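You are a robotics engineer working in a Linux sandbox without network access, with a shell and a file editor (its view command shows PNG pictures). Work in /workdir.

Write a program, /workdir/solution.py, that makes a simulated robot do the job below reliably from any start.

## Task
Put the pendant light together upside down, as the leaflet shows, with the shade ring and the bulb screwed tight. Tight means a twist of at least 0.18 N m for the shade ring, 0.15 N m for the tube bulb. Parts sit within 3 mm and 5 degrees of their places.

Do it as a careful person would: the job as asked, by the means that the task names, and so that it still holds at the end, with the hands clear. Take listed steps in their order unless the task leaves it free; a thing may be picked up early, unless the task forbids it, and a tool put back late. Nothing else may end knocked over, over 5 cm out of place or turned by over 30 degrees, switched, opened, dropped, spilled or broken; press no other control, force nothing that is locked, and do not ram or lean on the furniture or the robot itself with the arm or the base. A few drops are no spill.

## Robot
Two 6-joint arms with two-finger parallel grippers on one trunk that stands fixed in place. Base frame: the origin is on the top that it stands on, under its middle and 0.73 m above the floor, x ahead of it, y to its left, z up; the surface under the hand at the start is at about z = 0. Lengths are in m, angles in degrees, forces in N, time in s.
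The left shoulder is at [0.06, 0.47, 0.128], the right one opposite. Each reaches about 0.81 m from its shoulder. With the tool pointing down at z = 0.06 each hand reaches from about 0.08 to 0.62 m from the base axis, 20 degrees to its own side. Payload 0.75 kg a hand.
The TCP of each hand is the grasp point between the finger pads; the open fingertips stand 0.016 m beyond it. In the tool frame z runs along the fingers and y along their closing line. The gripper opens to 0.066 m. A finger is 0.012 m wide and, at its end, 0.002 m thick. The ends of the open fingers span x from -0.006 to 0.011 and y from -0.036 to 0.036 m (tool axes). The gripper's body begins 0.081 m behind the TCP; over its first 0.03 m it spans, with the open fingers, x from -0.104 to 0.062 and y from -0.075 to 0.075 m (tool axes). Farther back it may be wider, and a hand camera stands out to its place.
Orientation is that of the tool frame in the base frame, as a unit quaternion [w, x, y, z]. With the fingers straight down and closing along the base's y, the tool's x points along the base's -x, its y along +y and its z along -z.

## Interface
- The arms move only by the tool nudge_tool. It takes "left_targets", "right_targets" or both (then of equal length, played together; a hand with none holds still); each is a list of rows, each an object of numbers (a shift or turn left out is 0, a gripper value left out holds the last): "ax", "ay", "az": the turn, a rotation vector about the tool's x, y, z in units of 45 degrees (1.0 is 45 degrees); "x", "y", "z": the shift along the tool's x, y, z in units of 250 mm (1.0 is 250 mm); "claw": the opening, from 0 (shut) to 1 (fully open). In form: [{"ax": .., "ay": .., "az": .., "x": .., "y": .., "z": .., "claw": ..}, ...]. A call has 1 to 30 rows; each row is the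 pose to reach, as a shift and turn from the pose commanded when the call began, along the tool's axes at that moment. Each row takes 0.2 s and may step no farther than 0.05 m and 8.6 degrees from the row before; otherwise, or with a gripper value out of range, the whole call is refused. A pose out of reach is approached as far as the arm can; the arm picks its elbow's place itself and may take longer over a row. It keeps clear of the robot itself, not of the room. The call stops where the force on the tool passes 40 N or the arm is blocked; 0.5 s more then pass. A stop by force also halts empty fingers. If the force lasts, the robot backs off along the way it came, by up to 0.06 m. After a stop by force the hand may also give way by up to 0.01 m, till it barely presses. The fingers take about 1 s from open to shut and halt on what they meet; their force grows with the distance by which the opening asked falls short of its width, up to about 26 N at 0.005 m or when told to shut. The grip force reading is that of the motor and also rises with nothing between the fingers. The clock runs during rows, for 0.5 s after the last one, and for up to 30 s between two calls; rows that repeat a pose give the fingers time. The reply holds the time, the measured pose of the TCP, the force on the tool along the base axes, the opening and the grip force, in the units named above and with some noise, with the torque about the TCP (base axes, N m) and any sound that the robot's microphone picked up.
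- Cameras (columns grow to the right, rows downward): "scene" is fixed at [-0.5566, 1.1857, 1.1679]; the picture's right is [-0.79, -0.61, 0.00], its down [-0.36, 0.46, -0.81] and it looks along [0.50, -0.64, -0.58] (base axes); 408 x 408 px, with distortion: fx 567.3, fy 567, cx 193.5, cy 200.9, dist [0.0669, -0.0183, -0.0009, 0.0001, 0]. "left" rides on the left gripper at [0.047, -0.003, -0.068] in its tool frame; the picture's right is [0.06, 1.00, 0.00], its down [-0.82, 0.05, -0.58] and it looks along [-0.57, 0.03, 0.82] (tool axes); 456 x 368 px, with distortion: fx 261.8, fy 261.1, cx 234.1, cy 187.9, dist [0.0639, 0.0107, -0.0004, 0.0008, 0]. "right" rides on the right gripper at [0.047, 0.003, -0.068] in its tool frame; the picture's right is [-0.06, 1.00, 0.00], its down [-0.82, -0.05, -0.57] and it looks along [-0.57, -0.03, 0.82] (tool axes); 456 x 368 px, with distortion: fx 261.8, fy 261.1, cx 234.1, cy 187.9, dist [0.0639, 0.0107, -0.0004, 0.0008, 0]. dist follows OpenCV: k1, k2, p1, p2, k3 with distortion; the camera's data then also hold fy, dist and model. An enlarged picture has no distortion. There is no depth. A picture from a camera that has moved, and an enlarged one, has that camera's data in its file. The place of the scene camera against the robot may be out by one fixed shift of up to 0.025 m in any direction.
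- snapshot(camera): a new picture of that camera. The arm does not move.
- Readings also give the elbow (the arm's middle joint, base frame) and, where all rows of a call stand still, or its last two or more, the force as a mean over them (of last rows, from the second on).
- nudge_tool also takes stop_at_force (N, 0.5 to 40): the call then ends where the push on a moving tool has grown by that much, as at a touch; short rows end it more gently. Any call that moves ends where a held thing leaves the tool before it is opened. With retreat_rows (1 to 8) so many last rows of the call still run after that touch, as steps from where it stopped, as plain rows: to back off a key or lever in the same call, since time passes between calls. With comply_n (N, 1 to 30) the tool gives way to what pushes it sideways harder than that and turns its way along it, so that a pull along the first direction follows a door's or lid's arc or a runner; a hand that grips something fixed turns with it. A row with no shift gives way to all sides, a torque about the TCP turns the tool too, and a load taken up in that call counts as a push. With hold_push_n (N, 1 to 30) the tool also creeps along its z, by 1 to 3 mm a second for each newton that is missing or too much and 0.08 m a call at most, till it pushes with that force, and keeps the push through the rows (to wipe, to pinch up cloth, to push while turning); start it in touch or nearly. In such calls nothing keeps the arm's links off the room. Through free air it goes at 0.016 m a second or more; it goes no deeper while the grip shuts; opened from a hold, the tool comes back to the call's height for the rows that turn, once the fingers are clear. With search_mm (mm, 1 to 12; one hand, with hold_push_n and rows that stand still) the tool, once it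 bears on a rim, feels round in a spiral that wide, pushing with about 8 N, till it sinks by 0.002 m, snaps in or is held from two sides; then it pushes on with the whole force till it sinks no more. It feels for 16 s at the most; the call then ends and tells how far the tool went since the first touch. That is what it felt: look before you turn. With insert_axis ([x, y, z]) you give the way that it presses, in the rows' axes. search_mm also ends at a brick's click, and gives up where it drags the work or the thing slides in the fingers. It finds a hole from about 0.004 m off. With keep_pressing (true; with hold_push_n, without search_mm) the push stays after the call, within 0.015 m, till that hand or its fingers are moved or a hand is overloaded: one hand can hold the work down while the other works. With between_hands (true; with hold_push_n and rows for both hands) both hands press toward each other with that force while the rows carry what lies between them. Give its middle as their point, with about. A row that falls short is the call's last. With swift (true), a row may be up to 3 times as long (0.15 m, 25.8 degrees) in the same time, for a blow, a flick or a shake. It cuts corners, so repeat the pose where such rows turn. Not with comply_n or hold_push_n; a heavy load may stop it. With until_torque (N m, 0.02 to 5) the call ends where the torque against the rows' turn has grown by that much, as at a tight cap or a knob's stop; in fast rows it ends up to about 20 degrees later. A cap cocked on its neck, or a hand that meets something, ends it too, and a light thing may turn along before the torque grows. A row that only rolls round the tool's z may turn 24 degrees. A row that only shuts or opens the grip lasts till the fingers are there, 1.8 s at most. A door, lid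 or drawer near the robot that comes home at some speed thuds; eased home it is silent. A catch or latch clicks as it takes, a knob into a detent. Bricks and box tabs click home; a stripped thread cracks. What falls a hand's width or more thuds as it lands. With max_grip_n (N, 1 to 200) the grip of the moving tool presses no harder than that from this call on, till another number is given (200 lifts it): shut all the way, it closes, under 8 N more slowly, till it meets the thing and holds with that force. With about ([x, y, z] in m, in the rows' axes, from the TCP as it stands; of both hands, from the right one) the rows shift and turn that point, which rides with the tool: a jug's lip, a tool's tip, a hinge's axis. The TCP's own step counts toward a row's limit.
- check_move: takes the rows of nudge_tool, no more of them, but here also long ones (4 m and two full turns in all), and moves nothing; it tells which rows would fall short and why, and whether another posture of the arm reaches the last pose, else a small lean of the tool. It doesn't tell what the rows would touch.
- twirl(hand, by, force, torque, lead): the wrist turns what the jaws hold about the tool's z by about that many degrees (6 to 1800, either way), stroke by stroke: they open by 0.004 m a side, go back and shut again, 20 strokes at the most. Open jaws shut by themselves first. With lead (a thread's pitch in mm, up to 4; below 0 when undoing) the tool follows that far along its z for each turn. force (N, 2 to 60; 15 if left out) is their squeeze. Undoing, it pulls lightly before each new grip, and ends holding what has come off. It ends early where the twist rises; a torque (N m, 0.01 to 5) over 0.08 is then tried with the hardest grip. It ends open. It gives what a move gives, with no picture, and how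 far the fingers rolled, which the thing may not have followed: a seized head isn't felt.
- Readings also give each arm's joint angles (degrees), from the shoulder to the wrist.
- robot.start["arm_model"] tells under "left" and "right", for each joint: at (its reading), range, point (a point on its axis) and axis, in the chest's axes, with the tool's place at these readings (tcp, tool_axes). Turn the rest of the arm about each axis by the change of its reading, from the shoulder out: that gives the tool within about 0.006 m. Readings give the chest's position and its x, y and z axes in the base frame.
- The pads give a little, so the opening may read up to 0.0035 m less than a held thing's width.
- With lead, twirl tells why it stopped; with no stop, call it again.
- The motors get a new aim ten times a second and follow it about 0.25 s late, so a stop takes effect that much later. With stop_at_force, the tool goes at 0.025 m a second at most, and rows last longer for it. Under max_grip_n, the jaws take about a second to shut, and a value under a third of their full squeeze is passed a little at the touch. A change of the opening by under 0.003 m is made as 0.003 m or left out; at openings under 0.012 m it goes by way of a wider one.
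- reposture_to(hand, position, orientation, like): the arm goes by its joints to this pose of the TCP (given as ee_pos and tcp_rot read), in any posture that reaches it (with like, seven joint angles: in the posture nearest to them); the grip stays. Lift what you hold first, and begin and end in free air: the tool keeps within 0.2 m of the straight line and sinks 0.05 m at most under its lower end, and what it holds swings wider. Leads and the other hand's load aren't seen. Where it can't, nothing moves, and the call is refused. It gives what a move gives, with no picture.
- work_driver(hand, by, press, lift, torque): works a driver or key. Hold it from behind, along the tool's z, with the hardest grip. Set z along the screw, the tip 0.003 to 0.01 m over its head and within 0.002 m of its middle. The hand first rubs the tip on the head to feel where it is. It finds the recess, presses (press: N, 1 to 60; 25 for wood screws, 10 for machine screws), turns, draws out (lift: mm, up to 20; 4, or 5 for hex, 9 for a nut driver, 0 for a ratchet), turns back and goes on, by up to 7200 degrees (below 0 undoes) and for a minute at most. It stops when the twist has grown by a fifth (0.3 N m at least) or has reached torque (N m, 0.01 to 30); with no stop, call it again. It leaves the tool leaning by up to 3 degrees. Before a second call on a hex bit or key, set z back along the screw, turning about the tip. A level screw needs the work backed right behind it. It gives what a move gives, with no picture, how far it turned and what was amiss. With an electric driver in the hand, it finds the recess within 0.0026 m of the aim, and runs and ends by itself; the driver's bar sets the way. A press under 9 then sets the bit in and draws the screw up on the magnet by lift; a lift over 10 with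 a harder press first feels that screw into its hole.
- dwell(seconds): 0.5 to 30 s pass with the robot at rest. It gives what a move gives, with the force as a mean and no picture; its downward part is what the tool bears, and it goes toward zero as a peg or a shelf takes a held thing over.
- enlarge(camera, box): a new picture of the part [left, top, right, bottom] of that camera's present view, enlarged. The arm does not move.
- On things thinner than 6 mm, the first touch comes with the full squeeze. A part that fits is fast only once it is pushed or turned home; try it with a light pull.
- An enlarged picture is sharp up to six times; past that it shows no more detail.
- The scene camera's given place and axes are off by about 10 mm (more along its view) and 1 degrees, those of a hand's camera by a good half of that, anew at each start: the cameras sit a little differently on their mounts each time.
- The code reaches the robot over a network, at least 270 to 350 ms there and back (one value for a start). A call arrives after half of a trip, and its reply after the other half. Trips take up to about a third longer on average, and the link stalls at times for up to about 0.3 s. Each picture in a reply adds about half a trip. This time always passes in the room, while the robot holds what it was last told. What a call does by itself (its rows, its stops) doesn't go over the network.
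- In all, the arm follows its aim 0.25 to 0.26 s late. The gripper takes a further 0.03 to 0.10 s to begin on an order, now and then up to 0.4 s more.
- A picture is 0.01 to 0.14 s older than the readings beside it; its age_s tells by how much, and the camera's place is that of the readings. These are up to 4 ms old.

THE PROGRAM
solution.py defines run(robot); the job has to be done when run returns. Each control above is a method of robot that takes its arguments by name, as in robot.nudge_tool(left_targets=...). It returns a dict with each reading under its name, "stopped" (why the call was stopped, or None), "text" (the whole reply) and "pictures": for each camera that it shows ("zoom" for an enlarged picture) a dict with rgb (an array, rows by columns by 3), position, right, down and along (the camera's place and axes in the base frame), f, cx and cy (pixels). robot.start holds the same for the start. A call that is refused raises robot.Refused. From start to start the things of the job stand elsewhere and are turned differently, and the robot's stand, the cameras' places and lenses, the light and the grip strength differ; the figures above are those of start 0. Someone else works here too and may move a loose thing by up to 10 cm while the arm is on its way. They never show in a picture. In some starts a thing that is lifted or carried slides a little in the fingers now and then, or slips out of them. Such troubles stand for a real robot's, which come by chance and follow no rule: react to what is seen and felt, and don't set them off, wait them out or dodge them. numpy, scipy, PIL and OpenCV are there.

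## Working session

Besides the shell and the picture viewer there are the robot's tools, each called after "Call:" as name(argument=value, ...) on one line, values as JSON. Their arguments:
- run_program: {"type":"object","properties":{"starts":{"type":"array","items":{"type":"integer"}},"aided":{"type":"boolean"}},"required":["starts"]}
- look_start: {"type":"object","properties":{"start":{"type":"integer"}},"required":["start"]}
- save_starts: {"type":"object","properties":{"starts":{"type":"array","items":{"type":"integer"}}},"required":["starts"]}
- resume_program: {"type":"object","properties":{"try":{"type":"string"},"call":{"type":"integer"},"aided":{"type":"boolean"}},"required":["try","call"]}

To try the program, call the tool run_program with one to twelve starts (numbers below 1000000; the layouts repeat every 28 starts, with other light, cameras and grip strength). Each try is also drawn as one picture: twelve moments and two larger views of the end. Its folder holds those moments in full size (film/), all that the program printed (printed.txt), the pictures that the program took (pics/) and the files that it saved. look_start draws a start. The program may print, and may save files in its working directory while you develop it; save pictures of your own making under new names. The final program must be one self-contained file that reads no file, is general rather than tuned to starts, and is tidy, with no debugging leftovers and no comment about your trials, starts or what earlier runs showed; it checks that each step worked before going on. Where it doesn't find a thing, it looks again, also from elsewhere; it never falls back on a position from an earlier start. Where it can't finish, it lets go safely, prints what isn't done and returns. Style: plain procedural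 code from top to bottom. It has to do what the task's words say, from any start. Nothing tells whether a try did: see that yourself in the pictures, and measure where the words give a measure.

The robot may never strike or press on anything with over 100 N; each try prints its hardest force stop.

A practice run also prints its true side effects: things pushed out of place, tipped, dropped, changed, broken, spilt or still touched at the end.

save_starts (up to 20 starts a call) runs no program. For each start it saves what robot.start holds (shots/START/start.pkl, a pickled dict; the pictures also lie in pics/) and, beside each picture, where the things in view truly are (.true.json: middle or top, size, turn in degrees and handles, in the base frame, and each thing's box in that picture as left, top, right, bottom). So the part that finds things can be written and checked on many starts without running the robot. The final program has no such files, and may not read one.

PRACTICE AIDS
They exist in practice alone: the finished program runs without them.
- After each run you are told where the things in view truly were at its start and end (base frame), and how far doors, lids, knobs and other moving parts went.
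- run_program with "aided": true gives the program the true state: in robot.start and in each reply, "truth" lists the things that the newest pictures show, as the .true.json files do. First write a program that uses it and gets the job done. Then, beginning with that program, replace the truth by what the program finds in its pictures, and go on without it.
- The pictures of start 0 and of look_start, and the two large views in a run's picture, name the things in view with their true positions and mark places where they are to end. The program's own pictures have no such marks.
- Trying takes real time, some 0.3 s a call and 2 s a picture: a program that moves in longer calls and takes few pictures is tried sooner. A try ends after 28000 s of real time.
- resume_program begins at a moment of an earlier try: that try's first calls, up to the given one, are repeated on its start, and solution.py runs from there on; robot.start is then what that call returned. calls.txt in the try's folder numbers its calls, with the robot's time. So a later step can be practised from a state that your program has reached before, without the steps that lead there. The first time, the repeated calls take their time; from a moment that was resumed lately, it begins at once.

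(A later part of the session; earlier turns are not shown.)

View /workdir/pics/scenes0.png

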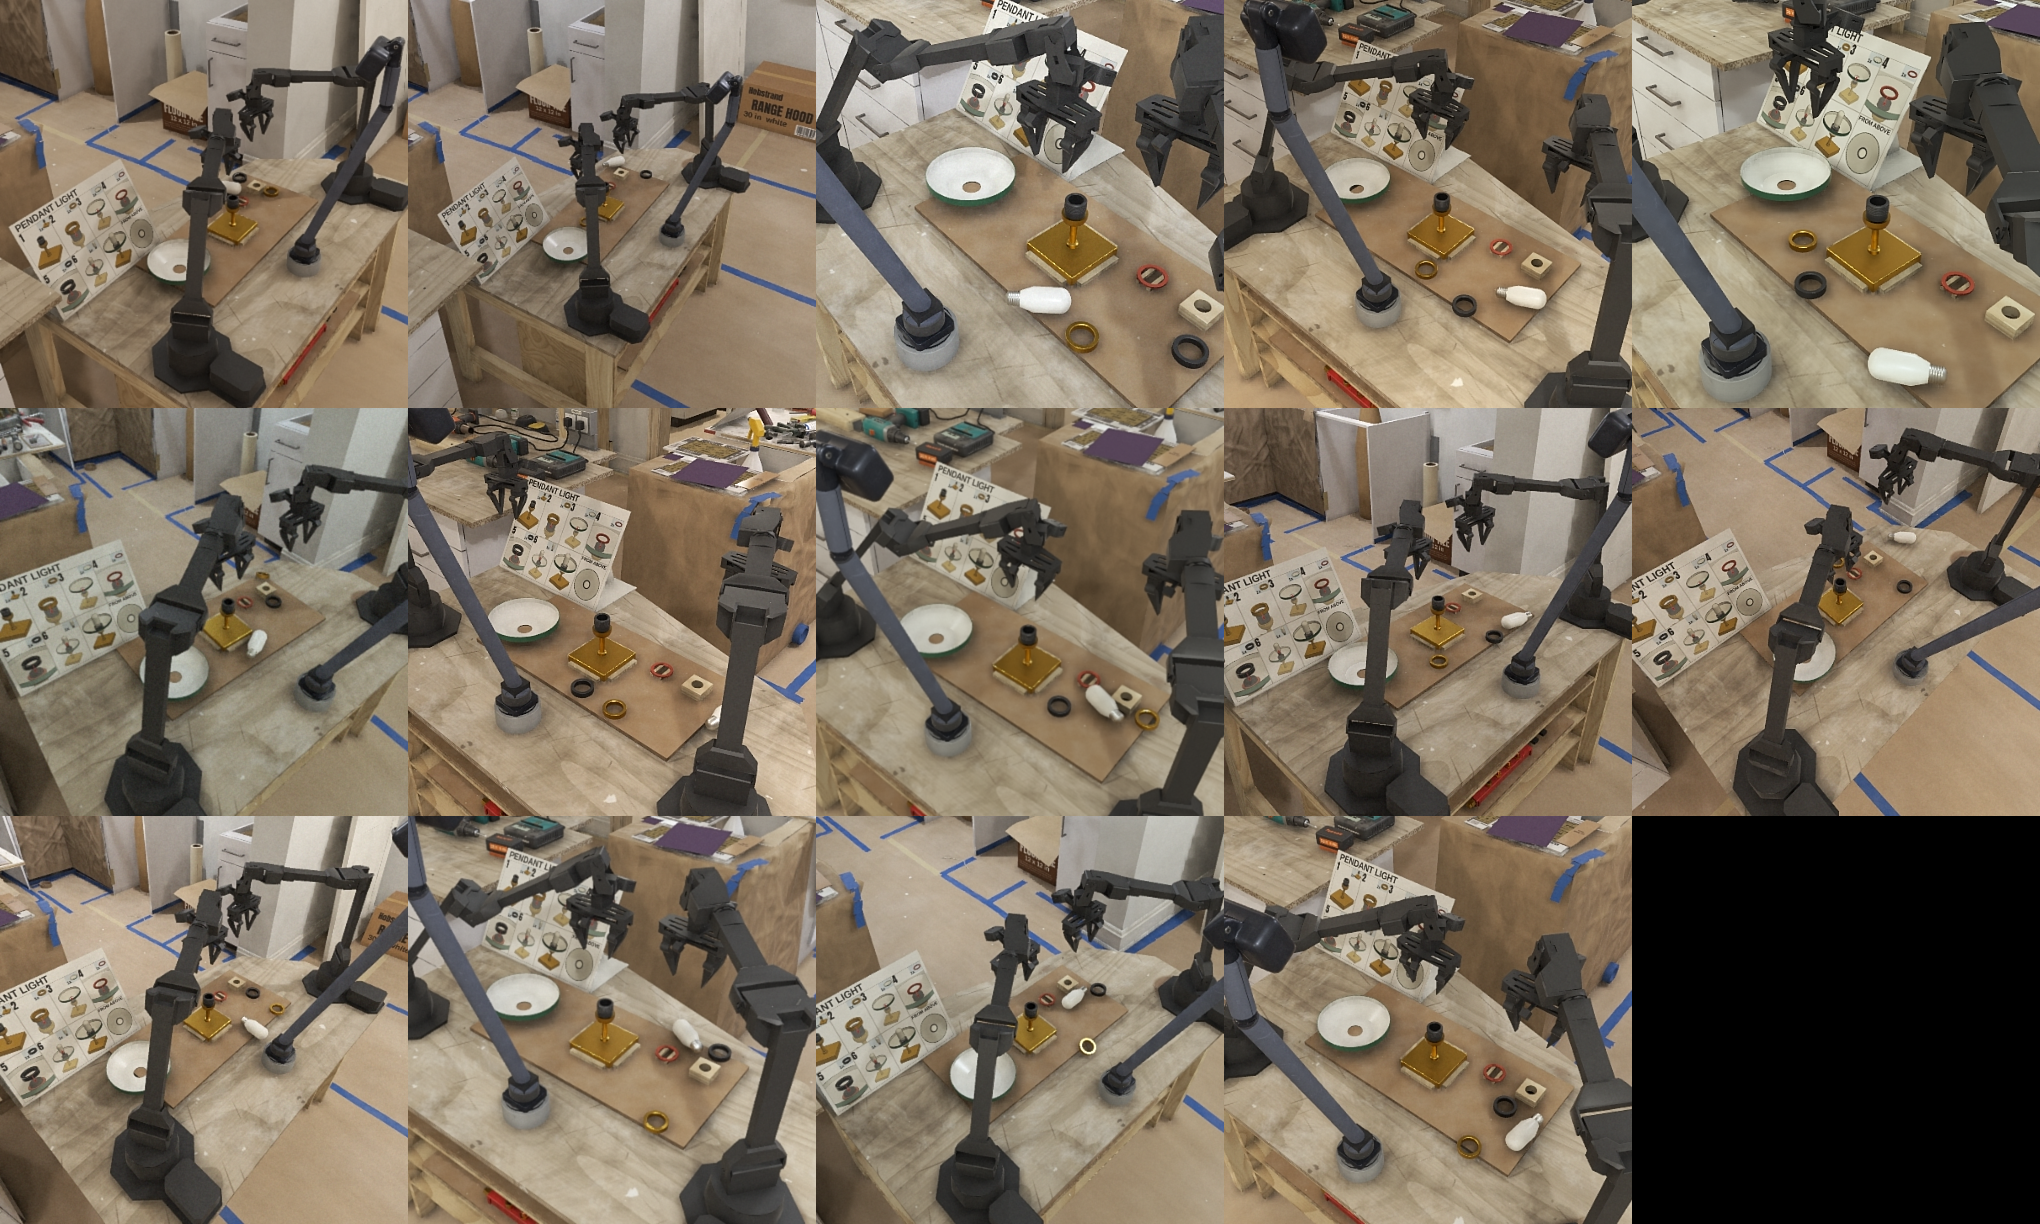

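```bash
cd /workdir; cat shots/6/pics/000_scene.true.json | python3 -c "
import json,sys
for t in json.load(sys.stdin)['things']: print(t['name'],t.get('box'))"
cat > solution.py <<'E'
import numpy as np, cv2
def run(robot):
    for i,b in enumerate([[85,60,225,200],[85,70,160,145],[145,80,220,155],[80,115,155,190],[135,125,210,200],[140,190,240,290],[230,235,310,315],[70,175,150,255],[145,255,220,330]]):
        r=robot.enlarge(camera='scene',box=b)
        print(r['text'])
        print({k:(v if k!='rgb' else v.shape) for k,v in r['pictures']['zoom'].items()})
E
```

```text
brass collar [194, 291, 219, 312]
enamel shade [80, 190, 152, 235]
fibre washer [242, 255, 265, 270]
shade ring [162, 271, 186, 290]
tube bulb [297, 297, 314, 322]
leaflet [91, 68, 229, 205]
pendant body [160, 205, 228, 274]
light kit board [68, 187, 319, 355]
orange-banded battery pack [110, 60, 137, 73]
```

Call:
run_program(starts=[6], aided=true)

```text
start 6: the program ran to its end; ended at 4 s after 9 calls; force stops 0; side effects: none; picture: runs/003_start6/film.png
truly, at the start (base frame, m): brass collar middle [0.148, -0.152, 0.018], turned 160.0 degrees; enamel shade middle [0.226, 0.234, 0.034], turned 58.0 degrees; fibre washer middle [0.325, -0.15, 0.022], turned -90.0 degrees; shade ring middle [0.151, -0.051, 0.019], turned -85.0 degrees; tube bulb middle [0.293, -0.344, 0.021], turned -99.0 degrees; leaflet middle [0.518, 0.37, 0.133], turned -90.0 degrees; pendant body middle [0.265, -0.01, 0.077], turned -90.0 degrees; light kit board middle [0.265, -0.01, 0.017], turned -90.0 degrees; orange-banded battery pack middle [0.7, 0.73, 0.193], turned -82.0 degrees
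truly, at the end (base frame, m): brass collar middle [0.148, -0.152, 0.018], turned 160.0 degrees; enamel shade middle [0.226, 0.234, 0.034], turned 58.0 degrees; fibre washer middle [0.325, -0.15, 0.022], turned -90.0 degrees; shade ring middle [0.151, -0.051, 0.019], turned -85.0 degrees; tube bulb middle [0.293, -0.344, 0.021], turned -99.0 degrees; leaflet middle [0.518, 0.37, 0.133], turned -90.0 degrees; pendant body middle [0.265, -0.01, 0.077], turned -90.0 degrees; light kit board middle [0.265, -0.01, 0.017], turned -90.0 degrees; orange-banded battery pack middle [0.7, 0.73, 0.193], turned -82.0 degrees
cy': 410.0, 'age_s': 0.024, 'rgb': (408, 408, 3)}
5.46 times; it has an f, cx and cy of its own
{'position': array([-0.5892, -0.7516,  0.8839]), 'right': array([ 0.6704, -0.742 ,  0.    ]), 'down': array([-0.4018, -0.3631, -0.8407]), 'along': array([ 0.6238,  0.5636, -0.5415]), 'f': 3096.9, 'cx': 590.1, 'cy': 712.0, 'age_s': 0.042, 'rgb': (408, 408, 3)}
5.44 times; it has an f, cx and cy of its own
{'position': array([-0.5892, -0.7516,  0.8839]), 'right': array([ 0.6704, -0.742 ,  0.    ]), 'down': array([-0.4018, -0.3631, -0.8407]), 'along': array([ 0.6238,  0.5636, -0.5415]), 'f': 3086.5, 'cx': 263.7, 'cy': 656.6, 'age_s': 0.024, 'rgb': (408, 408, 3)}
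5.45 times; it has an f, cx and cy of its own
{'position': array([-0.5892, -0.7516,  0.8839]), 'right': array([ 0.6704, -0.742 ,  0.    ]), 'down': array([-0.4018, -0.3631, -0.8407]), 'along': array([ 0.6238,  0.5636, -0.5415]), 'f': 3090.0, 'cx': 616.9, 'cy': 466.9, 'age_s': 0.028, 'rgb': (408, 408, 3)}
5.44 times; it has an f, cx and cy of its own
{'position': array([-0.5892, -0.7516,  0.8839]), 'right': array([ 0.6704, -0.742 ,  0.    ]), 'down': array([-0.4018, -0.3631, -0.8407]), 'along': array([ 0.6238,  0.5636, -0.5415]), 'f': 3086.5, 'cx': 318.0, 'cy': 412.7, 'age_s': 0.033, 'rgb': (408, 408, 3)}
4.08 times; it has an f, cx and cy of its own
{'position': array([-0.5892, -0.7516,  0.8839]), 'right': array([ 0.6704, -0.742 ,  0.    ]), 'down': array([-0.4018, -0.3631, -0.8407]), 'along': array([ 0.6238,  0.5636, -0.5415]), 'f': 2316.8, 'cx': 218.1, 'cy': 44.4, 'age_s': 0.051, 'rgb': (408, 408, 3)}
5.11 times; it has an f, cx and cy of its own
{'position': array([-0.5892, -0.7516,  0.8839]), 'right': array([ 0.6704, -0.742 ,  0.    ]), 'down': array([-0.4018, -0.3631, -0.8407]), 'along': array([ 0.6238,  0.5636, -0.5415]), 'f': 2898.5, 'cx': -185.9, 'cy': -174.1, 'age_s': 0.033, 'rgb': (408, 408, 3)}
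5.10 times; it has an f, cx and cy of its own
{'position': array([-0.5892, -0.7516,  0.8839]), 'right': array([ 0.6704, -0.742 ,  0.    ]), 'down': array([-0.4018, -0.3631, -0.8407]), 'along': array([ 0.6238,  0.5636, -0.5415]), 'f': 2892.3, 'cx': 628.6, 'cy': 132.0, 'age_s': 0.037, 'rgb': (408, 408, 3)}
5.44 times; it has an f, cx and cy of its own
{'position': array([-0.5892, -0.7516,  0.8839]), 'right': array([ 0.6704, -0.742 ,  0.    ]), 'down': array([-0.4018, -0.3631, -0.8407]), 'along': array([ 0.6238,  0.5636, -0.5415]), 'f': 3086.5, 'cx': 263.7, 'cy': -293.8, 'age_s': 0.045, 'rgb': (408, 408, 3)}
```

```bash
cd /workdir; ls -R runs/003_start6 | head -50; cat runs/003_start6/calls.txt; python3 - <<'E'
import cv2, numpy as np,glob
fs=sorted(glob.glob('runs/003_start6/pics/*zoom*.png'))
ims=[cv2.resize(cv2.imread(f),(612,612),interpolation=cv2.INTER_CUBIC) for f in fs]
im=np.vstack([np.hstack(ims[r*3:r*3+3]) for r in range(3)])
cv2.imwrite('pics/z.png',im)
E
```

```text
runs/003_start6:
calls.txt
film
film.png
pics
printed.txt
solution.py

runs/003_start6/film:
00_0s.png
01_0s.png
02_0s.png
03_0s.png
04_0s.png
05_0s.png
06_4s.png
07_4s.png
08_4s.png
09_4s.png
10_4s.png
11_4s.png

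runs/003_start6/pics:
000_left.json
000_left.png
000_right.json
000_right.png
000_scene.json
000_scene.png
001_zoom.json
001_zoom.png
002_zoom.json
002_zoom.png
003_zoom.json
003_zoom.png
004_zoom.json
004_zoom.png
005_zoom.json
005_zoom.png
006_zoom.json
006_zoom.png
007_zoom.json
007_zoom.png
008_zoom.json
008_zoom.png
009_zoom.json
009_zoom.png
1 0.2 s enlarge
2 0.6 s enlarge
3 1.1 s enlarge
4 1.6 s enlarge
5 2.0 s enlarge
6 2.5 s enlarge
7 3.0 s enlarge
8 3.4 s enlarge
9 3.9 s enlarge
```

View /workdir/pics/z.png

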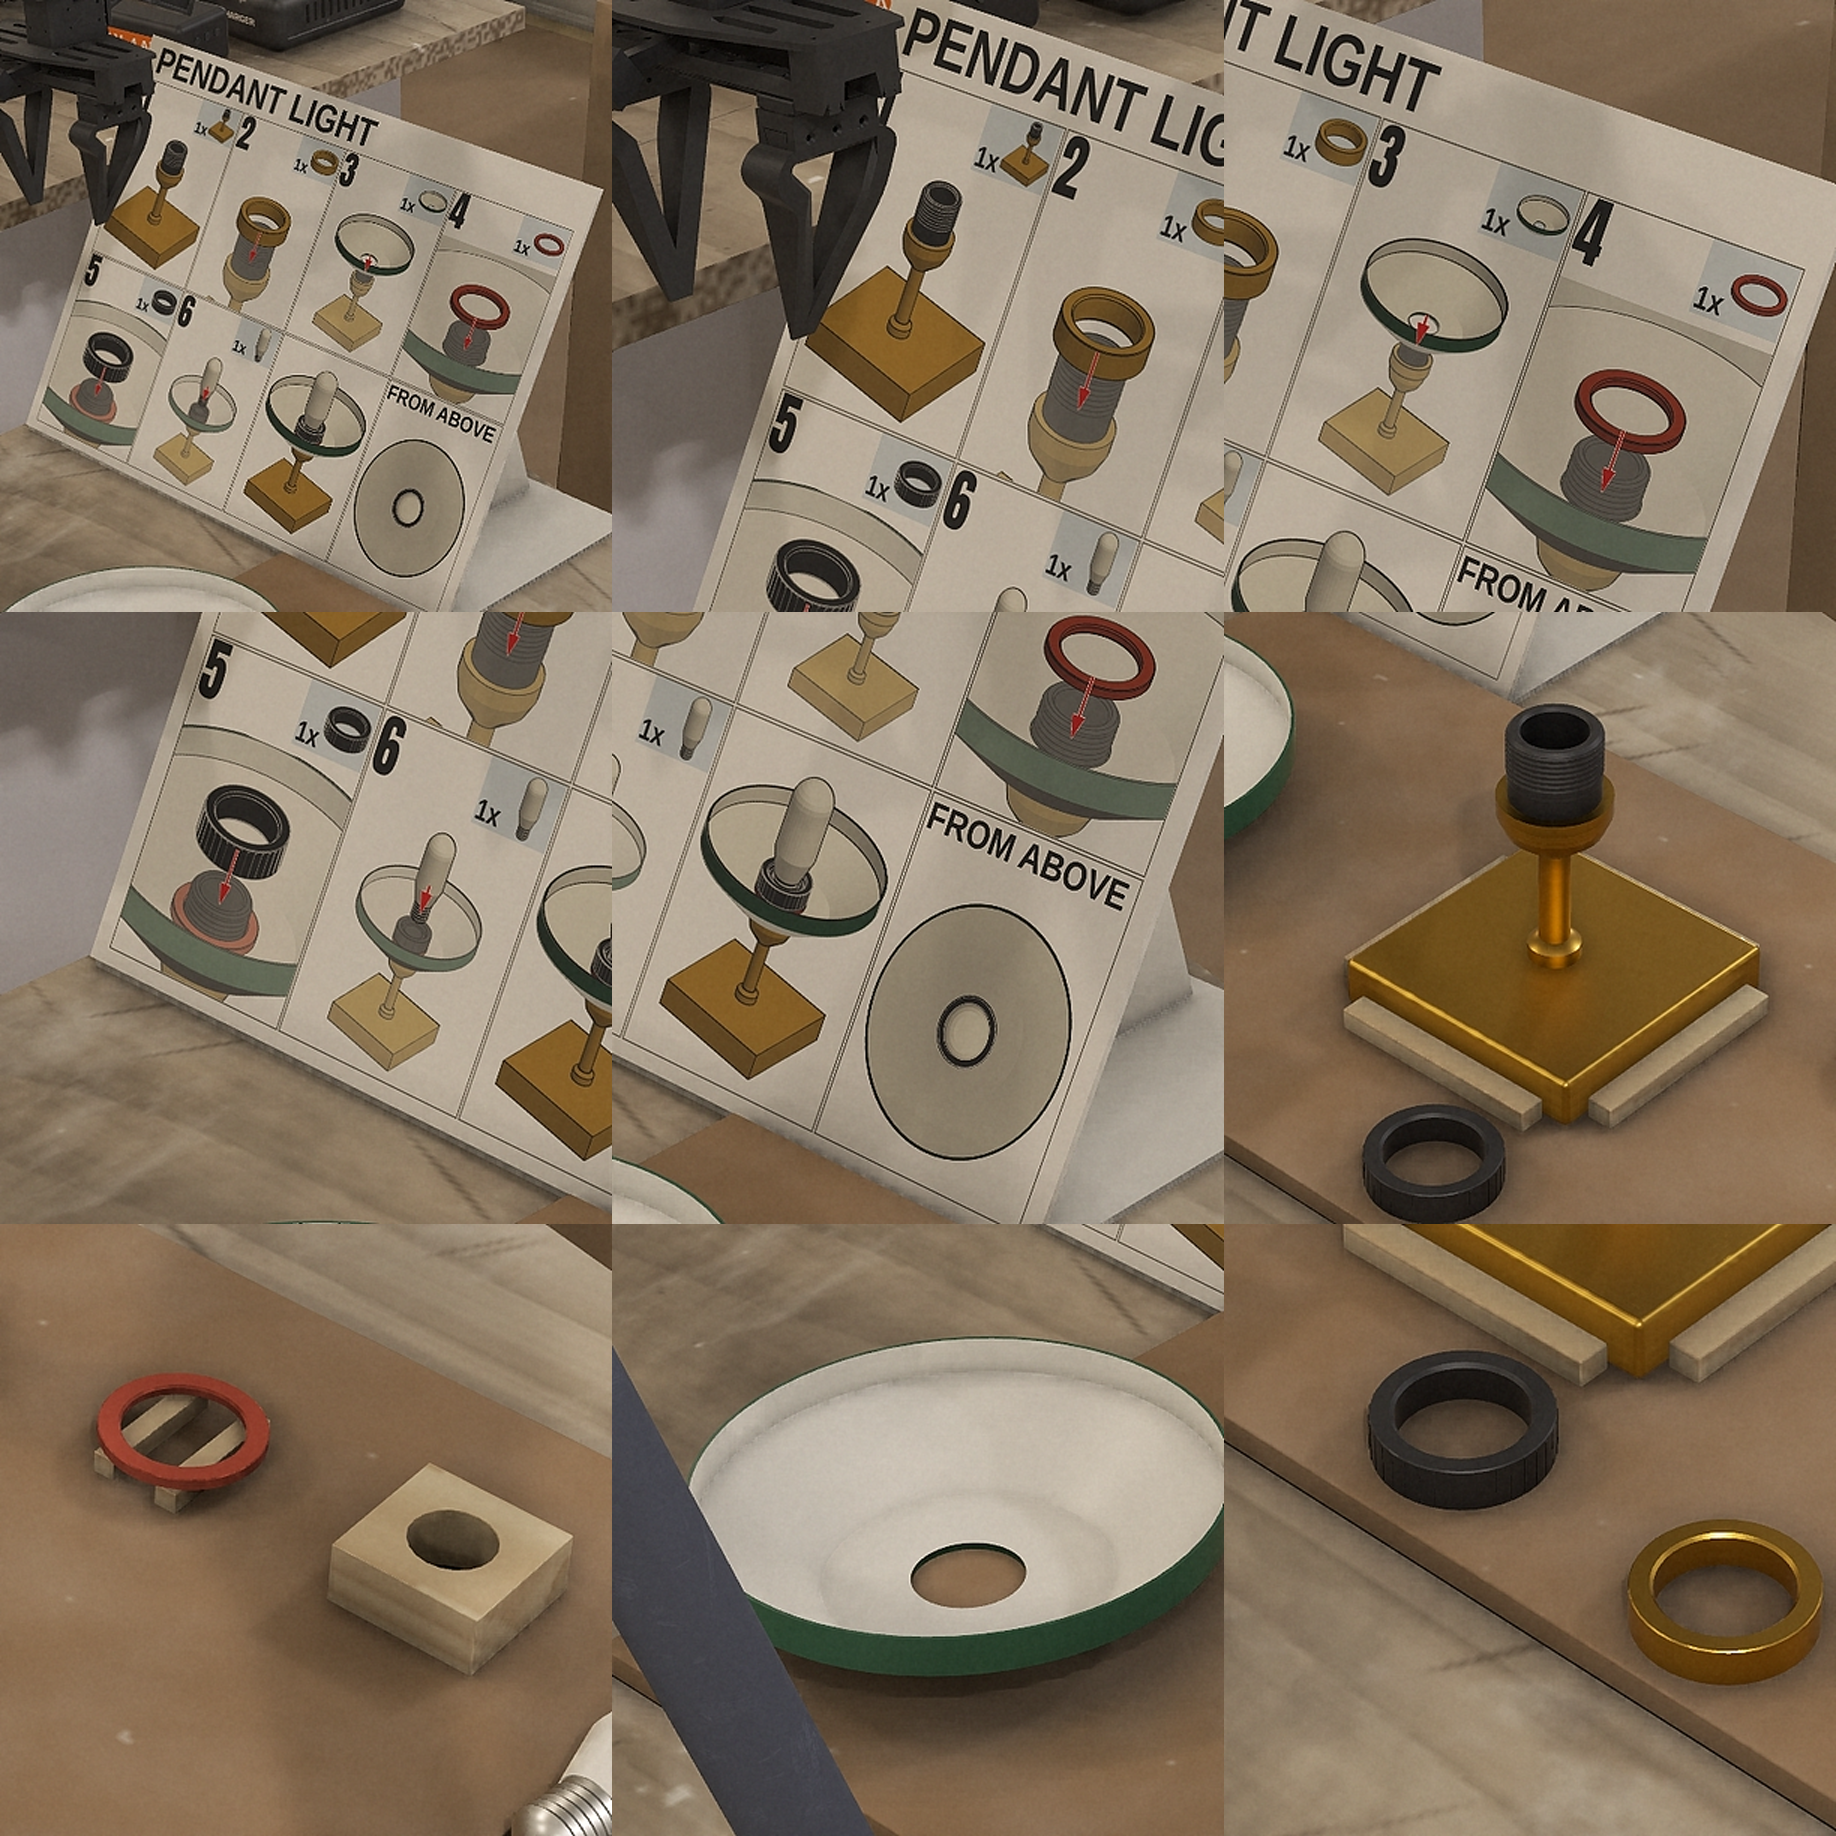

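View /workdir/runs/003_start6/film.png

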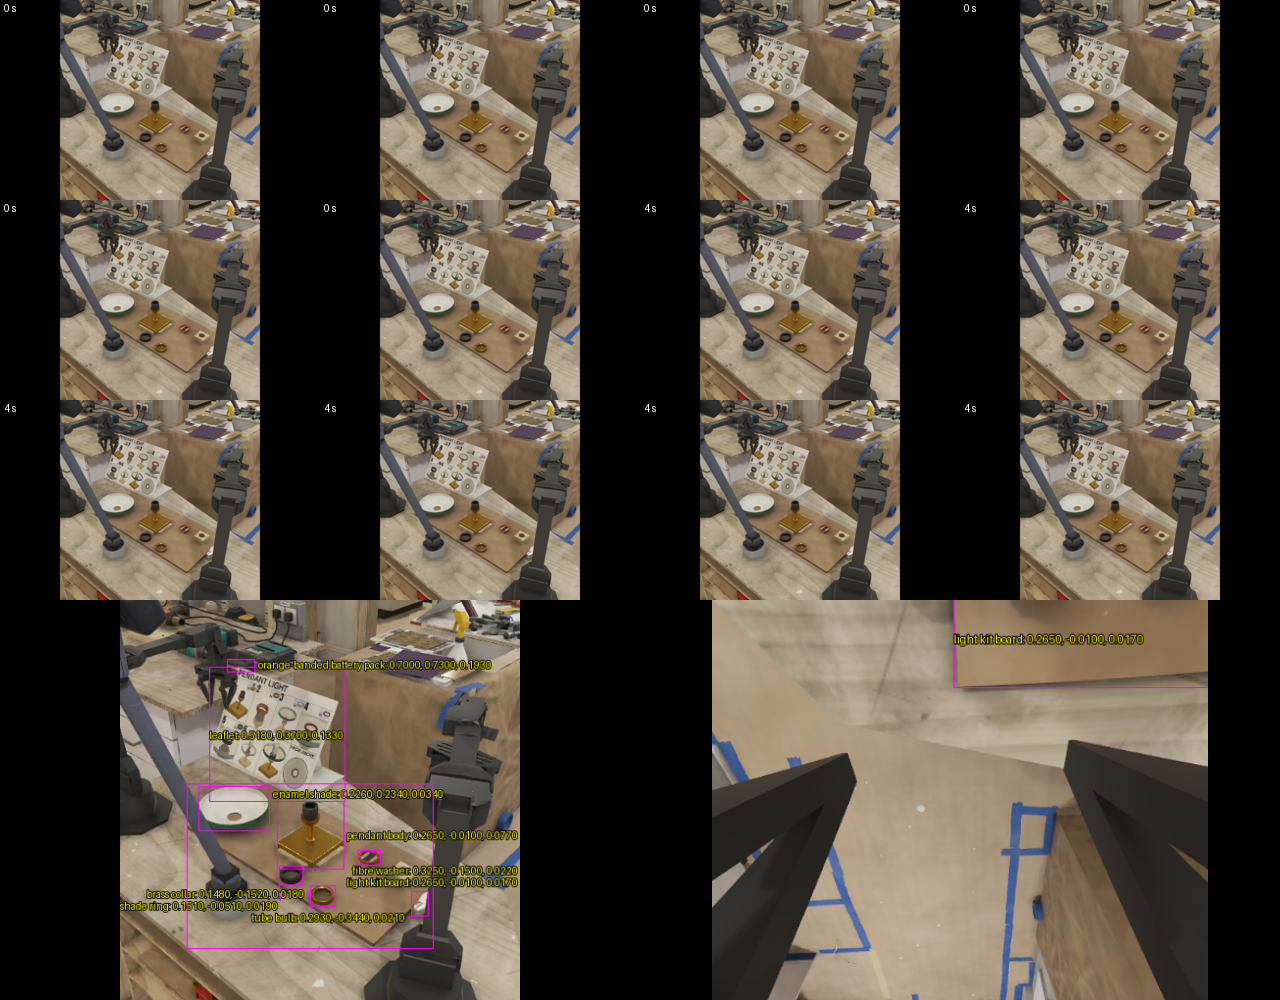

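```bash
cd /workdir; cat > solution.py <<'E'
import numpy as np, cv2, time, pickle, os
from scipy.spatial.transform import Rotation as Rot
def run(robot):
    print(os.getcwd(), [a for a in dir(robot) if not a.startswith('_')])
    log=[]
    def go(**k):
        t=time.time()
        r=robot.nudge_tool(**k)
        print(k if len(str(k))<200 else '...', 'real',round(time.time()-t,2), 't',r['t'], r['right_ee_pos'], r['right_tcp_rot'], r['right_joint angles'], r['right_ft_force'], list(r['pictures']))
        log.append({a:b for a,b in r.items() if a!='pictures'})
        return r
    r=go(right_targets=[{}])
    print(r['text']); print(r.keys())
    for i in range(4): go(right_targets=[{'x':0.002/0.25}])
    for i in range(6): go(right_targets=[{'x':-0.002/0.25}])
    for i in range(4): go(right_targets=[{'y':0.002/0.25}])
    for i in range(6): go(right_targets=[{'y':-0.002/0.25}])
    for i in range(4): go(right_targets=[{'z':0.002/0.25}])
    for i in range(6): go(right_targets=[{'z':-0.002/0.25}])
    r=robot.check_move(right_targets=[{'x':-1.5}]); print(r)
    r=robot.check_move(right_targets=[{'x':0.1}]); print(r)
    r=robot.dwell(seconds=1); print(r['text'])
    pickle.dump(log,open('log.pkl','wb'))
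E
```

```text
(no output)
```

Call:
run_program(starts=[6], aided=true)

```text
start 6: the program ran to its end; ended at 34 s after 34 calls; force stops 0; side effects: none; picture: runs/004_start6/film.png
truly, at the start (base frame, m): brass collar middle [0.148, -0.152, 0.018], turned 160.0 degrees; enamel shade middle [0.226, 0.234, 0.034], turned 58.0 degrees; fibre washer middle [0.325, -0.15, 0.022], turned -90.0 degrees; shade ring middle [0.151, -0.051, 0.019], turned -85.0 degrees; tube bulb middle [0.293, -0.344, 0.021], turned -99.0 degrees; leaflet middle [0.518, 0.37, 0.133], turned -90.0 degrees; pendant body middle [0.265, -0.01, 0.077], turned -90.0 degrees; light kit board middle [0.265, -0.01, 0.017], turned -90.0 degrees; orange-banded battery pack middle [0.7, 0.73, 0.193], turned -82.0 degrees
truly, at the end (base frame, m): brass collar middle [0.148, -0.152, 0.018], turned 160.0 degrees; enamel shade middle [0.226, 0.234, 0.034], turned 58.0 degrees; fibre washer middle [0.325, -0.15, 0.022], turned -90.0 degrees; shade ring middle [0.151, -0.051, 0.019], turned -85.0 degrees; tube bulb middle [0.293, -0.344, 0.021], turned -99.0 degrees; leaflet middle [0.518, 0.37, 0.133], turned -90.0 degrees; pendant body middle [0.265, -0.01, 0.077], turned -90.0 degrees; light kit board middle [0.265, -0.01, 0.017], turned -90.0 degrees; orange-banded battery pack middle [0.7, 0.73, 0.193], turned -82.0 degrees
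'name': 'light kit board', 'centre': [0.265, -0.01, 0.017], 'size': [0.62, 0.3, 0.034], 'yaw': -90.0, 'tilt': 0, 'foot_top_z': [0.0, 0.034]}, {'name': 'orange-banded battery pack', 'centre': [0.7, 0.73, 0.193], 'size': [0.11, 0.064, 0.056], 'yaw': -82.0, 'tilt': 0, 'foot_top_z': [0.165, 0.221]}], 'pictures': {}}
{'stopped': None, 'text': 'every row is in reach', 'every row is in reach': '', 'truth': [{'name': 'brass collar', 'centre': [0.148, -0.152, 0.018], 'size': [0.053, 0.053, 0.012], 'yaw': 160.0, 'tilt': 0, 'foot_top_z': [0.012, 0.024]}, {'name': 'enamel shade', 'centre': [0.226, 0.234, 0.034], 'size': [0.19, 0.19, 0.043], 'yaw': 58.0, 'tilt': 0, 'foot_top_z': [0.012, 0.055]}, {'name': 'fibre washer', 'centre': [0.325, -0.15, 0.022], 'size': [0.054, 0.054, 0.004], 'yaw': -90.0, 'tilt': 0, 'foot_top_z': [0.02, 0.024]}, {'name': 'shade ring', 'centre': [0.151, -0.051, 0.019], 'size': [0.053, 0.053, 0.014], 'yaw': -85.0, 'tilt': 0, 'foot_top_z': [0.012, 0.026]}, {'name': 'tube bulb', 'centre': [0.293, -0.344, 0.021], 'size': [0.043, 0.043, 0.11], 'yaw': -99.0, 'tilt': 90, 'foot_top_z': [-0.006, 0.047]}, {'name': 'leaflet', 'centre': [0.518, 0.37, 0.133], 'size': [0.42, 0.193, 0.265], 'yaw': -90.0, 'tilt': 0, 'foot_top_z': [0.0, 0.265]}, {'name': 'pendant body', 'centre': [0.265, -0.01, 0.077], 'size': [0.12, 0.12, 0.13], 'yaw': -90.0, 'tilt': 0, 'foot_top_z': [0.012, 0.142]}, {'name': 'light kit board', 'centre': [0.265, -0.01, 0.017], 'size': [0.62, 0.3, 0.034], 'yaw': -90.0, 'tilt': 0, 'foot_top_z': [0.0, 0.034]}, {'name': 'orange-banded battery pack', 'centre': [0.7, 0.73, 0.193], 'size': [0.11, 0.064, 0.056], 'yaw': -82.0, 'tilt': 0, 'foot_top_z': [0.165, 0.221]}], 'pictures': {}}
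t: 34.3
left_ee_pos: [0.3944, 0.4715, 0.2319]
left_tcp_rot: [-0.012, 0.0, 1.0, 0.0]
left_ft_force: [-0.4, -0.1, -0.5]
left_mean force: [-0.42, 0.02, -0.01]
left_ft_torque: [-0.04, -0.02, -0.01]
left_grip_width: 0.066
left_gripper_force: 0.0
left_joint angles: [-0.3, -3.8, 0.0, 93.7, 0.0, 91.5, -0.3]
left_elbow: [0.1, 0.47, 0.431]
right_ee_pos: [0.4022, -0.3154, 0.2384]
right_tcp_rot: [-0.016, -0.001, 1.0, -0.008]
right_ft_force: [-0.2, -0.2, -2.5]
right_mean force: [-0.9, -0.06, -2.15]
right_ft_torque: [-0.02, -0.04, -0.06]
right_grip_width: 0.066
right_gripper_force: 0.0
right_joint angles: [24.4, 4.5, 0.0, 82.6, -0.1, 95.0, 24.2]
right_elbow: [0.1351, -0.4361, 0.4219]
chest position: [0.0001, 0.0003, 0.128]
chest axes: [[1.0, 0.0, 0.0], [0.0, 1.0, 0.0], [0.0, 0.0, 1.0]]
```

```bash
cd /workdir; d=$(ls -d runs/* | tail -1); cat $d/printed.txt; ls $d $d/pics | head -30
```

```text
/workdir/runs/004_start6 ['Refused', 'start']
{'right_targets': [{}]} real 0.67 t 0.9 [0.3987, -0.3132, 0.2395] [-0.01, -0.001, 1.0, -0.005] [24.9, 3.6, 0.0, 83.5, -0.1, 94.2, 24.7] [-1.3, -1.3, -0.9] []
t: 0.9
left_ee_pos: [0.3943, 0.4713, 0.2319]
left_tcp_rot: [-0.011, 0.0, 1.0, 0.0]
left_ft_force: [-0.8, 0.3, -1.1]
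left_mean force: [0.29, -0.29, 0.19]
left_ft_torque: [0.0, -0.06, 0.04]
left_grip_width: 0.066
left_gripper_force: 0.1
left_joint angles: [-0.3, -3.9, 0.0, 93.8, 0.0, 91.4, -0.3]
left_elbow: [0.0989, 0.47, 0.4312]
right_ee_pos: [0.3987, -0.3132, 0.2395]
right_tcp_rot: [-0.01, -0.001, 1.0, -0.005]
right_ft_force: [-1.3, -1.3, -0.9]
right_mean force: [-1.09, -0.69, -0.73]
right_ft_torque: [0.04, -0.02, -0.01]
right_grip_width: 0.066
right_gripper_force: 0.1
right_joint angles: [24.9, 3.6, 0.0, 83.5, -0.1, 94.2, 24.7]
right_elbow: [0.1309, -0.4369, 0.4241]
right joints allow a turn about the tool's z of: [150.0, -200.0]
chest position: [0.0001, 0.0003, 0.128]
chest axes: [[1.0, 0.0, 0.0], [0.0, 1.0, 0.0], [0.0, 0.0, 1.0]]
dict_keys(['stopped', 'text', 't', 'left_ee_pos', 'left_tcp_rot', 'left_ft_force', 'left_mean force', 'left_ft_torque', 'left_grip_width', 'left_gripper_force', 'left_joint angles', 'left_elbow', 'right_ee_pos', 'right_tcp_rot', 'right_ft_force', 'right_mean force', 'right_ft_torque', 'right_grip_width', 'right_gripper_force', 'right_joint angles', 'right_elbow', "right joints allow a turn about the tool's z of", 'chest position', 'chest axes', 'truth', 'pictures'])
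{'right_targets': [{'x': 0.008}]} real 0.69 t 1.9 [0.3986, -0.3132, 0.2393] [-0.01, -0.001, 1.0, -0.005] [24.9, 3.6, 0.0, 83.5, -0.1, 94.2, 24.7] [3.7, 1.3, 1.4] []
{'right_targets': [{'x': 0.008}]} real 0.66 t 2.9 [0.3973, -0.3135, 0.2376] [-0.012, -0.001, 1.0, -0.007] [25.0, 3.6, 0.0, 83.9, -0.1, 94.2, 24.8] [4.9, 2.6, 2.1] []
{'right_targets': [{'x': 0.008}]} real 0.68 t 4.0 [0.396, -0.3136, 0.2369] [-0.013, -0.001, 1.0, -0.007] [25.0, 3.4, 0.0, 84.2, -0.1, 94.2, 24.9] [4.6, 1.8, 1.3] []
{'right_targets': [{'x': 0.008}]} real 0.7 t 5.0 [0.3934, -0.3138, 0.237] [-0.012, -0.001, 1.0, -0.007] [25.2, 2.8, 0.0, 84.9, -0.1, 93.9, 25.0] [4.0, 1.9, 2.9] []
{'right_targets': [{'x': -0.008}]} real 0.98 t 6.1 [0.3929, -0.314, 0.237] [-0.013, -0.001, 1.0, -0.007] [25.2, 2.8, 0.0, 84.9, -0.1, 94.1, 25.0] [-0.3, -0.7, -1.2] []
{'right_targets': [{'x': -0.008}]} real 0.7 t 7.1 [0.393, -0.3139, 0.2372] [-0.013, -0.001, 1.0, -0.007] [25.2, 2.8, 0.0, 84.9, -0.1, 94.1, 25.0] [-3.0, -1.6, -2.4] []
{'right_targets': [{'x': -0.008}]} real 0.73 t 8.1 [0.3943, -0.3131, 0.2391] [-0.011, -0.001, 1.0, -0.006] [25.2, 2.9, 0.0, 84.4, -0.1, 94.2, 25.0] [-4.3, -1.5, -2.9] []
{'right_targets': [{'x': -0.008}]} real 0.76 t 9.2 [0.3958, -0.3126, 0.2387] [-0.011, -0.001, 1.0, -0.006] [25.2, 3.2, 0.0, 84.1, -0.1, 94.2, 25.0] [-3.3, -1.7, -3.3] []
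{'right_targets': [{'x': -0.008}]} real 0.71 t 10.2 [0.398, -0.3117, 0.2387] [-0.011, -0.001, 1.0, -0.006] [25.2, 3.7, 0.0, 83.5, -0.1, 94.3, 25.0] [-5.0, -1.9, -2.2] []
{'right_targets': [{'x': -0.008}]} real 0.94 t 11.3 [0.3995, -0.3115, 0.2393] [-0.011, -0.001, 1.0, -0.006] [25.1, 4.0, 0.0, 83.0, -0.1, 94.5, 25.0] [-4.5, -1.1, -3.2] []
{'right_targets': [{'y': 0.008}]} real 0.67 t 12.3 [0.4, -0.3113, 0.2389] [-0.011, -0.001, 1.0, -0.006] [25.1, 4.1, 0.0, 82.9, -0.1, 94.5, 25.0] [-3.8, -2.1, -3.0] []
{'right_targets': [{'y': 0.008}]} real 0.71 t 13.3 [0.4012, -0.3108, 0.2392] [-0.01, -0.001, 1.0, -0.006] [25.1, 4.3, 0.0, 82.6, -0.1, 94.5, 25.0] [-3.6, -2.3, -2.6] []
{'right_targets': [{'y': 0.008}]} real 0.7 t 14.3 [0.4012, -0.3092, 0.2388] [-0.01, -0.001, 1.0, -0.006] [25.3, 4.4, 0.0, 82.5, -0.1, 94.5, 25.1] [-3.5, -2.2, -2.2] []
{'right_targets': [{'y': 0.008}]} real 0.7 t 15.4 [0.4019, -0.3074, 0.2395] [-0.01, -0.001, 1.0, -0.006] [25.5, 4.7, 0.0, 82.1, -0.1, 94.7, 25.3] [-4.2, -2.6, -2.4] []
{'right_targets': [{'y': -0.008}]} real 0.93 t 16.4 [0.402, -0.3073, 0.2396] [-0.01, -0.001, 1.0, -0.006] [25.5, 4.7, 0.0, 82.0, -0.1, 94.7, 25.3] [-1.5, -0.3, -1.1] []
{'right_targets': [{'y': -0.008}]} real 0.72 t 17.5 [0.402, -0.3073, 0.2396] [-0.01, -0.001, 1.0, -0.006] [25.5, 4.7, 0.0, 82.0, -0.1, 94.7, 25.3] [-1.0, -0.6, -0.7] []
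{'right_targets': [{'y': -0.008}]} real 0.71 t 18.5 [0.4024, -0.3078, 0.2396] [-0.01, -0.001, 1.0, -0.006] [25.4, 4.7, 0.0, 82.0, -0.1, 94.7, 25.3] [1.4, 1.9, 1.3] []
{'right_targets': [{'y': -0.008}]} real 0.63 t 19.5 [0.4033, -0.31, 0.2397] [-0.01, 0.0, 1.0, -0.006] [25.0, 4.7, 0.0, 82.1, -0.1, 94.6, 25.0] [2.1, 1.5, 2.7] []
{'right_targets': [{'y': -0.008}]} real 0.66 t 20.5 [0.4033, -0.3118, 0.2383] [-0.011, -0.001, 1.0, -0.007] [24.8, 4.7, 0.0, 82.3, -0.1, 94.5, 24.7] [4.2, 1.8, 1.5] []
{'right_targets': [{'y': -0.008}]} real 0.91 t 21.5 [0.4036, -0.3137, 0.2368] [-0.012, -0.001, 1.0, -0.007] [24.5, 4.7, 0.0, 82.6, -0.1, 94.4, 24.4] [3.8, 3.1, 2.5] []
{'right_targets': [{'z': 0.008}]} real 0.66 t 22.5 [0.4039, -0.3138, 0.2362] [-0.012, -0.001, 1.0, -0.007] [24.5, 4.6, 0.0, 82.8, -0.1, 94.2, 24.3] [4.3, 3.1, 1.2] []
{'right_targets': [{'z': 0.008}]} real 0.64 t 23.6 [0.4039, -0.3139, 0.2326] [-0.012, -0.001, 1.0, -0.007] [24.5, 4.6, 0.0, 83.5, -0.1, 93.6, 24.3] [4.6, 3.1, 1.9] []
{'right_targets': [{'z': 0.008}]} real 0.68 t 24.6 [0.4038, -0.3141, 0.2311] [-0.012, -0.001, 1.0, -0.007] [24.5, 4.6, 0.0, 83.7, -0.1, 93.3, 24.3] [4.3, 2.3, 2.4] []
{'right_targets': [{'z': 0.008}]} real 0.81 t 25.6 [0.4038, -0.3141, 0.2284] [-0.013, -0.001, 1.0, -0.007] [24.5, 4.6, 0.0, 84.3, -0.1, 92.8, 24.3] [4.2, 2.5, 1.2] []
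{'right_targets': [{'z': -0.008}]} real 0.92 t 26.7 [0.4026, -0.3145, 0.2286] [-0.015, -0.001, 1.0, -0.008] [24.5, 4.6, 0.0, 84.3, -0.1, 93.1, 24.3] [2.4, 1.4, -1.3] []
{'right_targets': [{'z': -0.008}]} real 0.73 t 27.7 [0.4019, -0.3151, 0.2293] [-0.017, -0.001, 1.0, -0.009] [24.5, 4.5, 0.0, 84.2, -0.1, 93.5, 24.3] [-0.5, 0.5, -3.1] []
{'right_targets': [{'z': -0.008}]} real 0.69 t 28.7 [0.4019, -0.3152, 0.2314] [-0.016, -0.001, 1.0, -0.009] [24.4, 4.5, 0.0, 83.8, -0.1, 93.9, 24.3] [-0.8, -0.1, -2.0] []
{'right_targets': [{'z': -0.008}]} real 0.71 t 29.8 [0.4016, -0.3153, 0.233] [-0.017, -0.001, 1.0, -0.009] [24.4, 4.5, 0.0, 83.5, -0.1, 94.2, 24.3] [-0.3, 0.3, -2.4] []
{'right_targets': [{'z': -0.008}]} real 0.71 t 30.8 [0.4016, -0.3156, 0.235] [-0.017, -0.001, 1.0, -0.009] [24.4, 4.5, 0.0, 83.2, -0.1, 94.6, 24.2] [-1.8, 0.2, -2.9] []
{'right_targets': [{'z': -0.008}]} real 0.89 t 31.8 [0.4018, -0.3152, 0.2378] [-0.017, -0.001, 1.0, -0.009] [24.4, 4.5, 0.0, 82.7, -0.1, 95.0, 24.2] [-2.0, 0.1, -2.9] []
{'stopped': None, 'text': 'right hand would fall short: row 1 (row 1: the arm is stretched; short by 0.228 m and 0.0 degrees; no clear posture reaches the last pose from here)', 'right hand would fall short': 'row 1 (row 1: the arm is stretched; short by 0.228 m and 0.0 degrees; no clear posture reaches the last pose from here)', 'truth': [{'name': 'brass collar', 'centre': [0.148, -0.152, 0.018], 'size': [0.053, 0.053, 0.012], 'yaw': 160.0, 'tilt': 0, 'foot_top_z': [0.012, 0.024]}, {'name': 'enamel shade', 'centre': [0.226, 0.234, 0.034], 'size': [0.19, 0.19, 0.043], 'yaw': 58.0, 'tilt': 0, 'foot_top_z': [0.012, 0.055]}, {'name': 'fibre washer', 'centre': [0.325, -0.15, 0.022], 'size': [0.054, 0.054, 0.004], 'yaw': -90.0, 'tilt': 0, 'foot_top_z': [0.02, 0.024]}, {'name':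 'shade ring', 'centre': [0.151, -0.051, 0.019], 'size': [0.053, 0.053, 0.014], 'yaw': -85.0, 'tilt': 0, 'foot_top_z': [0.012, 0.026]}, {'name': 'tube bulb', 'centre': [0.293, -0.344, 0.021], 'size': [0.043, 0.043, 0.11], 'yaw': -99.0, 'tilt': 90, 'foot_top_z': [-0.006, 0.047]}, {'name': 'leaflet', 'centre': [0.518, 0.37, 0.133], 'size': [0.42, 0.193, 0.265], 'yaw': -90.0, 'tilt': 0, 'foot_top_z': [0.0, 0.265]}, {'name': 'pendant body', 'centre': [0.265, -0.01, 0.077], 'size': [0.12, 0.12, 0.13], 'yaw': -90.0, 'tilt': 0, 'foot_top_z': [0.012, 0.142]}, {'name': 'light kit board', 'centre': [0.265, -0.01, 0.017], 'size': [0.62, 0.3, 0.034], 'yaw': -90.0, 'tilt': 0, 'foot_top_z': [0.0, 0.034]}, {'name': 'orange-banded battery pack', 'centre': [0.7, 0.73, 0.193], 'size': [0.11, 0.064, 0.056], 'yaw': -82.0, 'tilt': 0, 'foot_top_z': [0.165, 0.221]}], 'pictures': {}}
{'stopped': None, 'text': 'every row is in reach', 'every row is in reach': '', 'truth': [{'name': 'brass collar', 'centre': [0.148, -0.152, 0.018], 'size': [0.053, 0.053, 0.012], 'yaw': 160.0, 'tilt': 0, 'foot_top_z': [0.012, 0.024]}, {'name': 'enamel shade', 'centre': [0.226, 0.234, 0.034], 'size': [0.19, 0.19, 0.043], 'yaw': 58.0, 'tilt': 0, 'foot_top_z': [0.012, 0.055]}, {'name': 'fibre washer', 'centre': [0.325, -0.15, 0.022], 'size': [0.054, 0.054, 0.004], 'yaw': -90.0, 'tilt': 0, 'foot_top_z': [0.02, 0.024]}, {'name': 'shade ring', 'centre': [0.151, -0.051, 0.019], 'size': [0.053, 0.053, 0.014], 'yaw': -85.0, 'tilt': 0, 'foot_top_z': [0.012, 0.026]}, {'name': 'tube bulb', 'centre': [0.293, -0.344, 0.021], 'size': [0.043, 0.043, 0.11], 'yaw': -99.0, 'tilt': 90, 'foot_top_z': [-0.006, 0.047]}, {'name': 'leaflet', 'centre': [0.518, 0.37, 0.133], 'size': [0.42, 0.193, 0.265], 'yaw': -90.0, 'tilt': 0, 'foot_top_z':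 [0.0, 0.265]}, {'name': 'pendant body', 'centre': [0.265, -0.01, 0.077], 'size': [0.12, 0.12, 0.13], 'yaw': -90.0, 'tilt': 0, 'foot_top_z': [0.012, 0.142]}, {'name': 'light kit board', 'centre': [0.265, -0.01, 0.017], 'size': [0.62, 0.3, 0.034], 'yaw': -90.0, 'tilt': 0, 'foot_top_z': [0.0, 0.034]}, {'name': 'orange-banded battery pack', 'centre': [0.7, 0.73, 0.193], 'size': [0.11, 0.064, 0.056], 'yaw': -82.0, 'tilt': 0, 'foot_top_z': [0.165, 0.221]}], 'pictures': {}}
t: 34.3
left_ee_pos: [0.3944, 0.4715, 0.2319]
left_tcp_rot: [-0.012, 0.0, 1.0, 0.0]
left_ft_force: [-0.4, -0.1, -0.5]
left_mean force: [-0.42, 0.02, -0.01]
left_ft_torque: [-0.04, -0.02, -0.01]
left_grip_width: 0.066
left_gripper_force: 0.0
left_joint angles: [-0.3, -3.8, 0.0, 93.7, 0.0, 91.5, -0.3]
left_elbow: [0.1, 0.47, 0.431]
right_ee_pos: [0.4022, -0.3154, 0.2384]
right_tcp_rot: [-0.016, -0.001, 1.0, -0.008]
right_ft_force: [-0.2, -0.2, -2.5]
right_mean force: [-0.9, -0.06, -2.15]
right_ft_torque: [-0.02, -0.04, -0.06]
right_grip_width: 0.066
right_gripper_force: 0.0
right_joint angles: [24.4, 4.5, 0.0, 82.6, -0.1, 95.0, 24.2]
right_elbow: [0.1351, -0.4361, 0.4219]
chest position: [0.0001, 0.0003, 0.128]
chest axes: [[1.0, 0.0, 0.0], [0.0, 1.0, 0.0], [0.0, 0.0, 1.0]]
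runs/004_start6:
calls.txt
film
film.png
log.pkl
pics
printed.txt
solution.py

runs/004_start6/pics:
000_left.json
000_left.png
000_right.json
000_right.png
000_scene.json
000_scene.png
```

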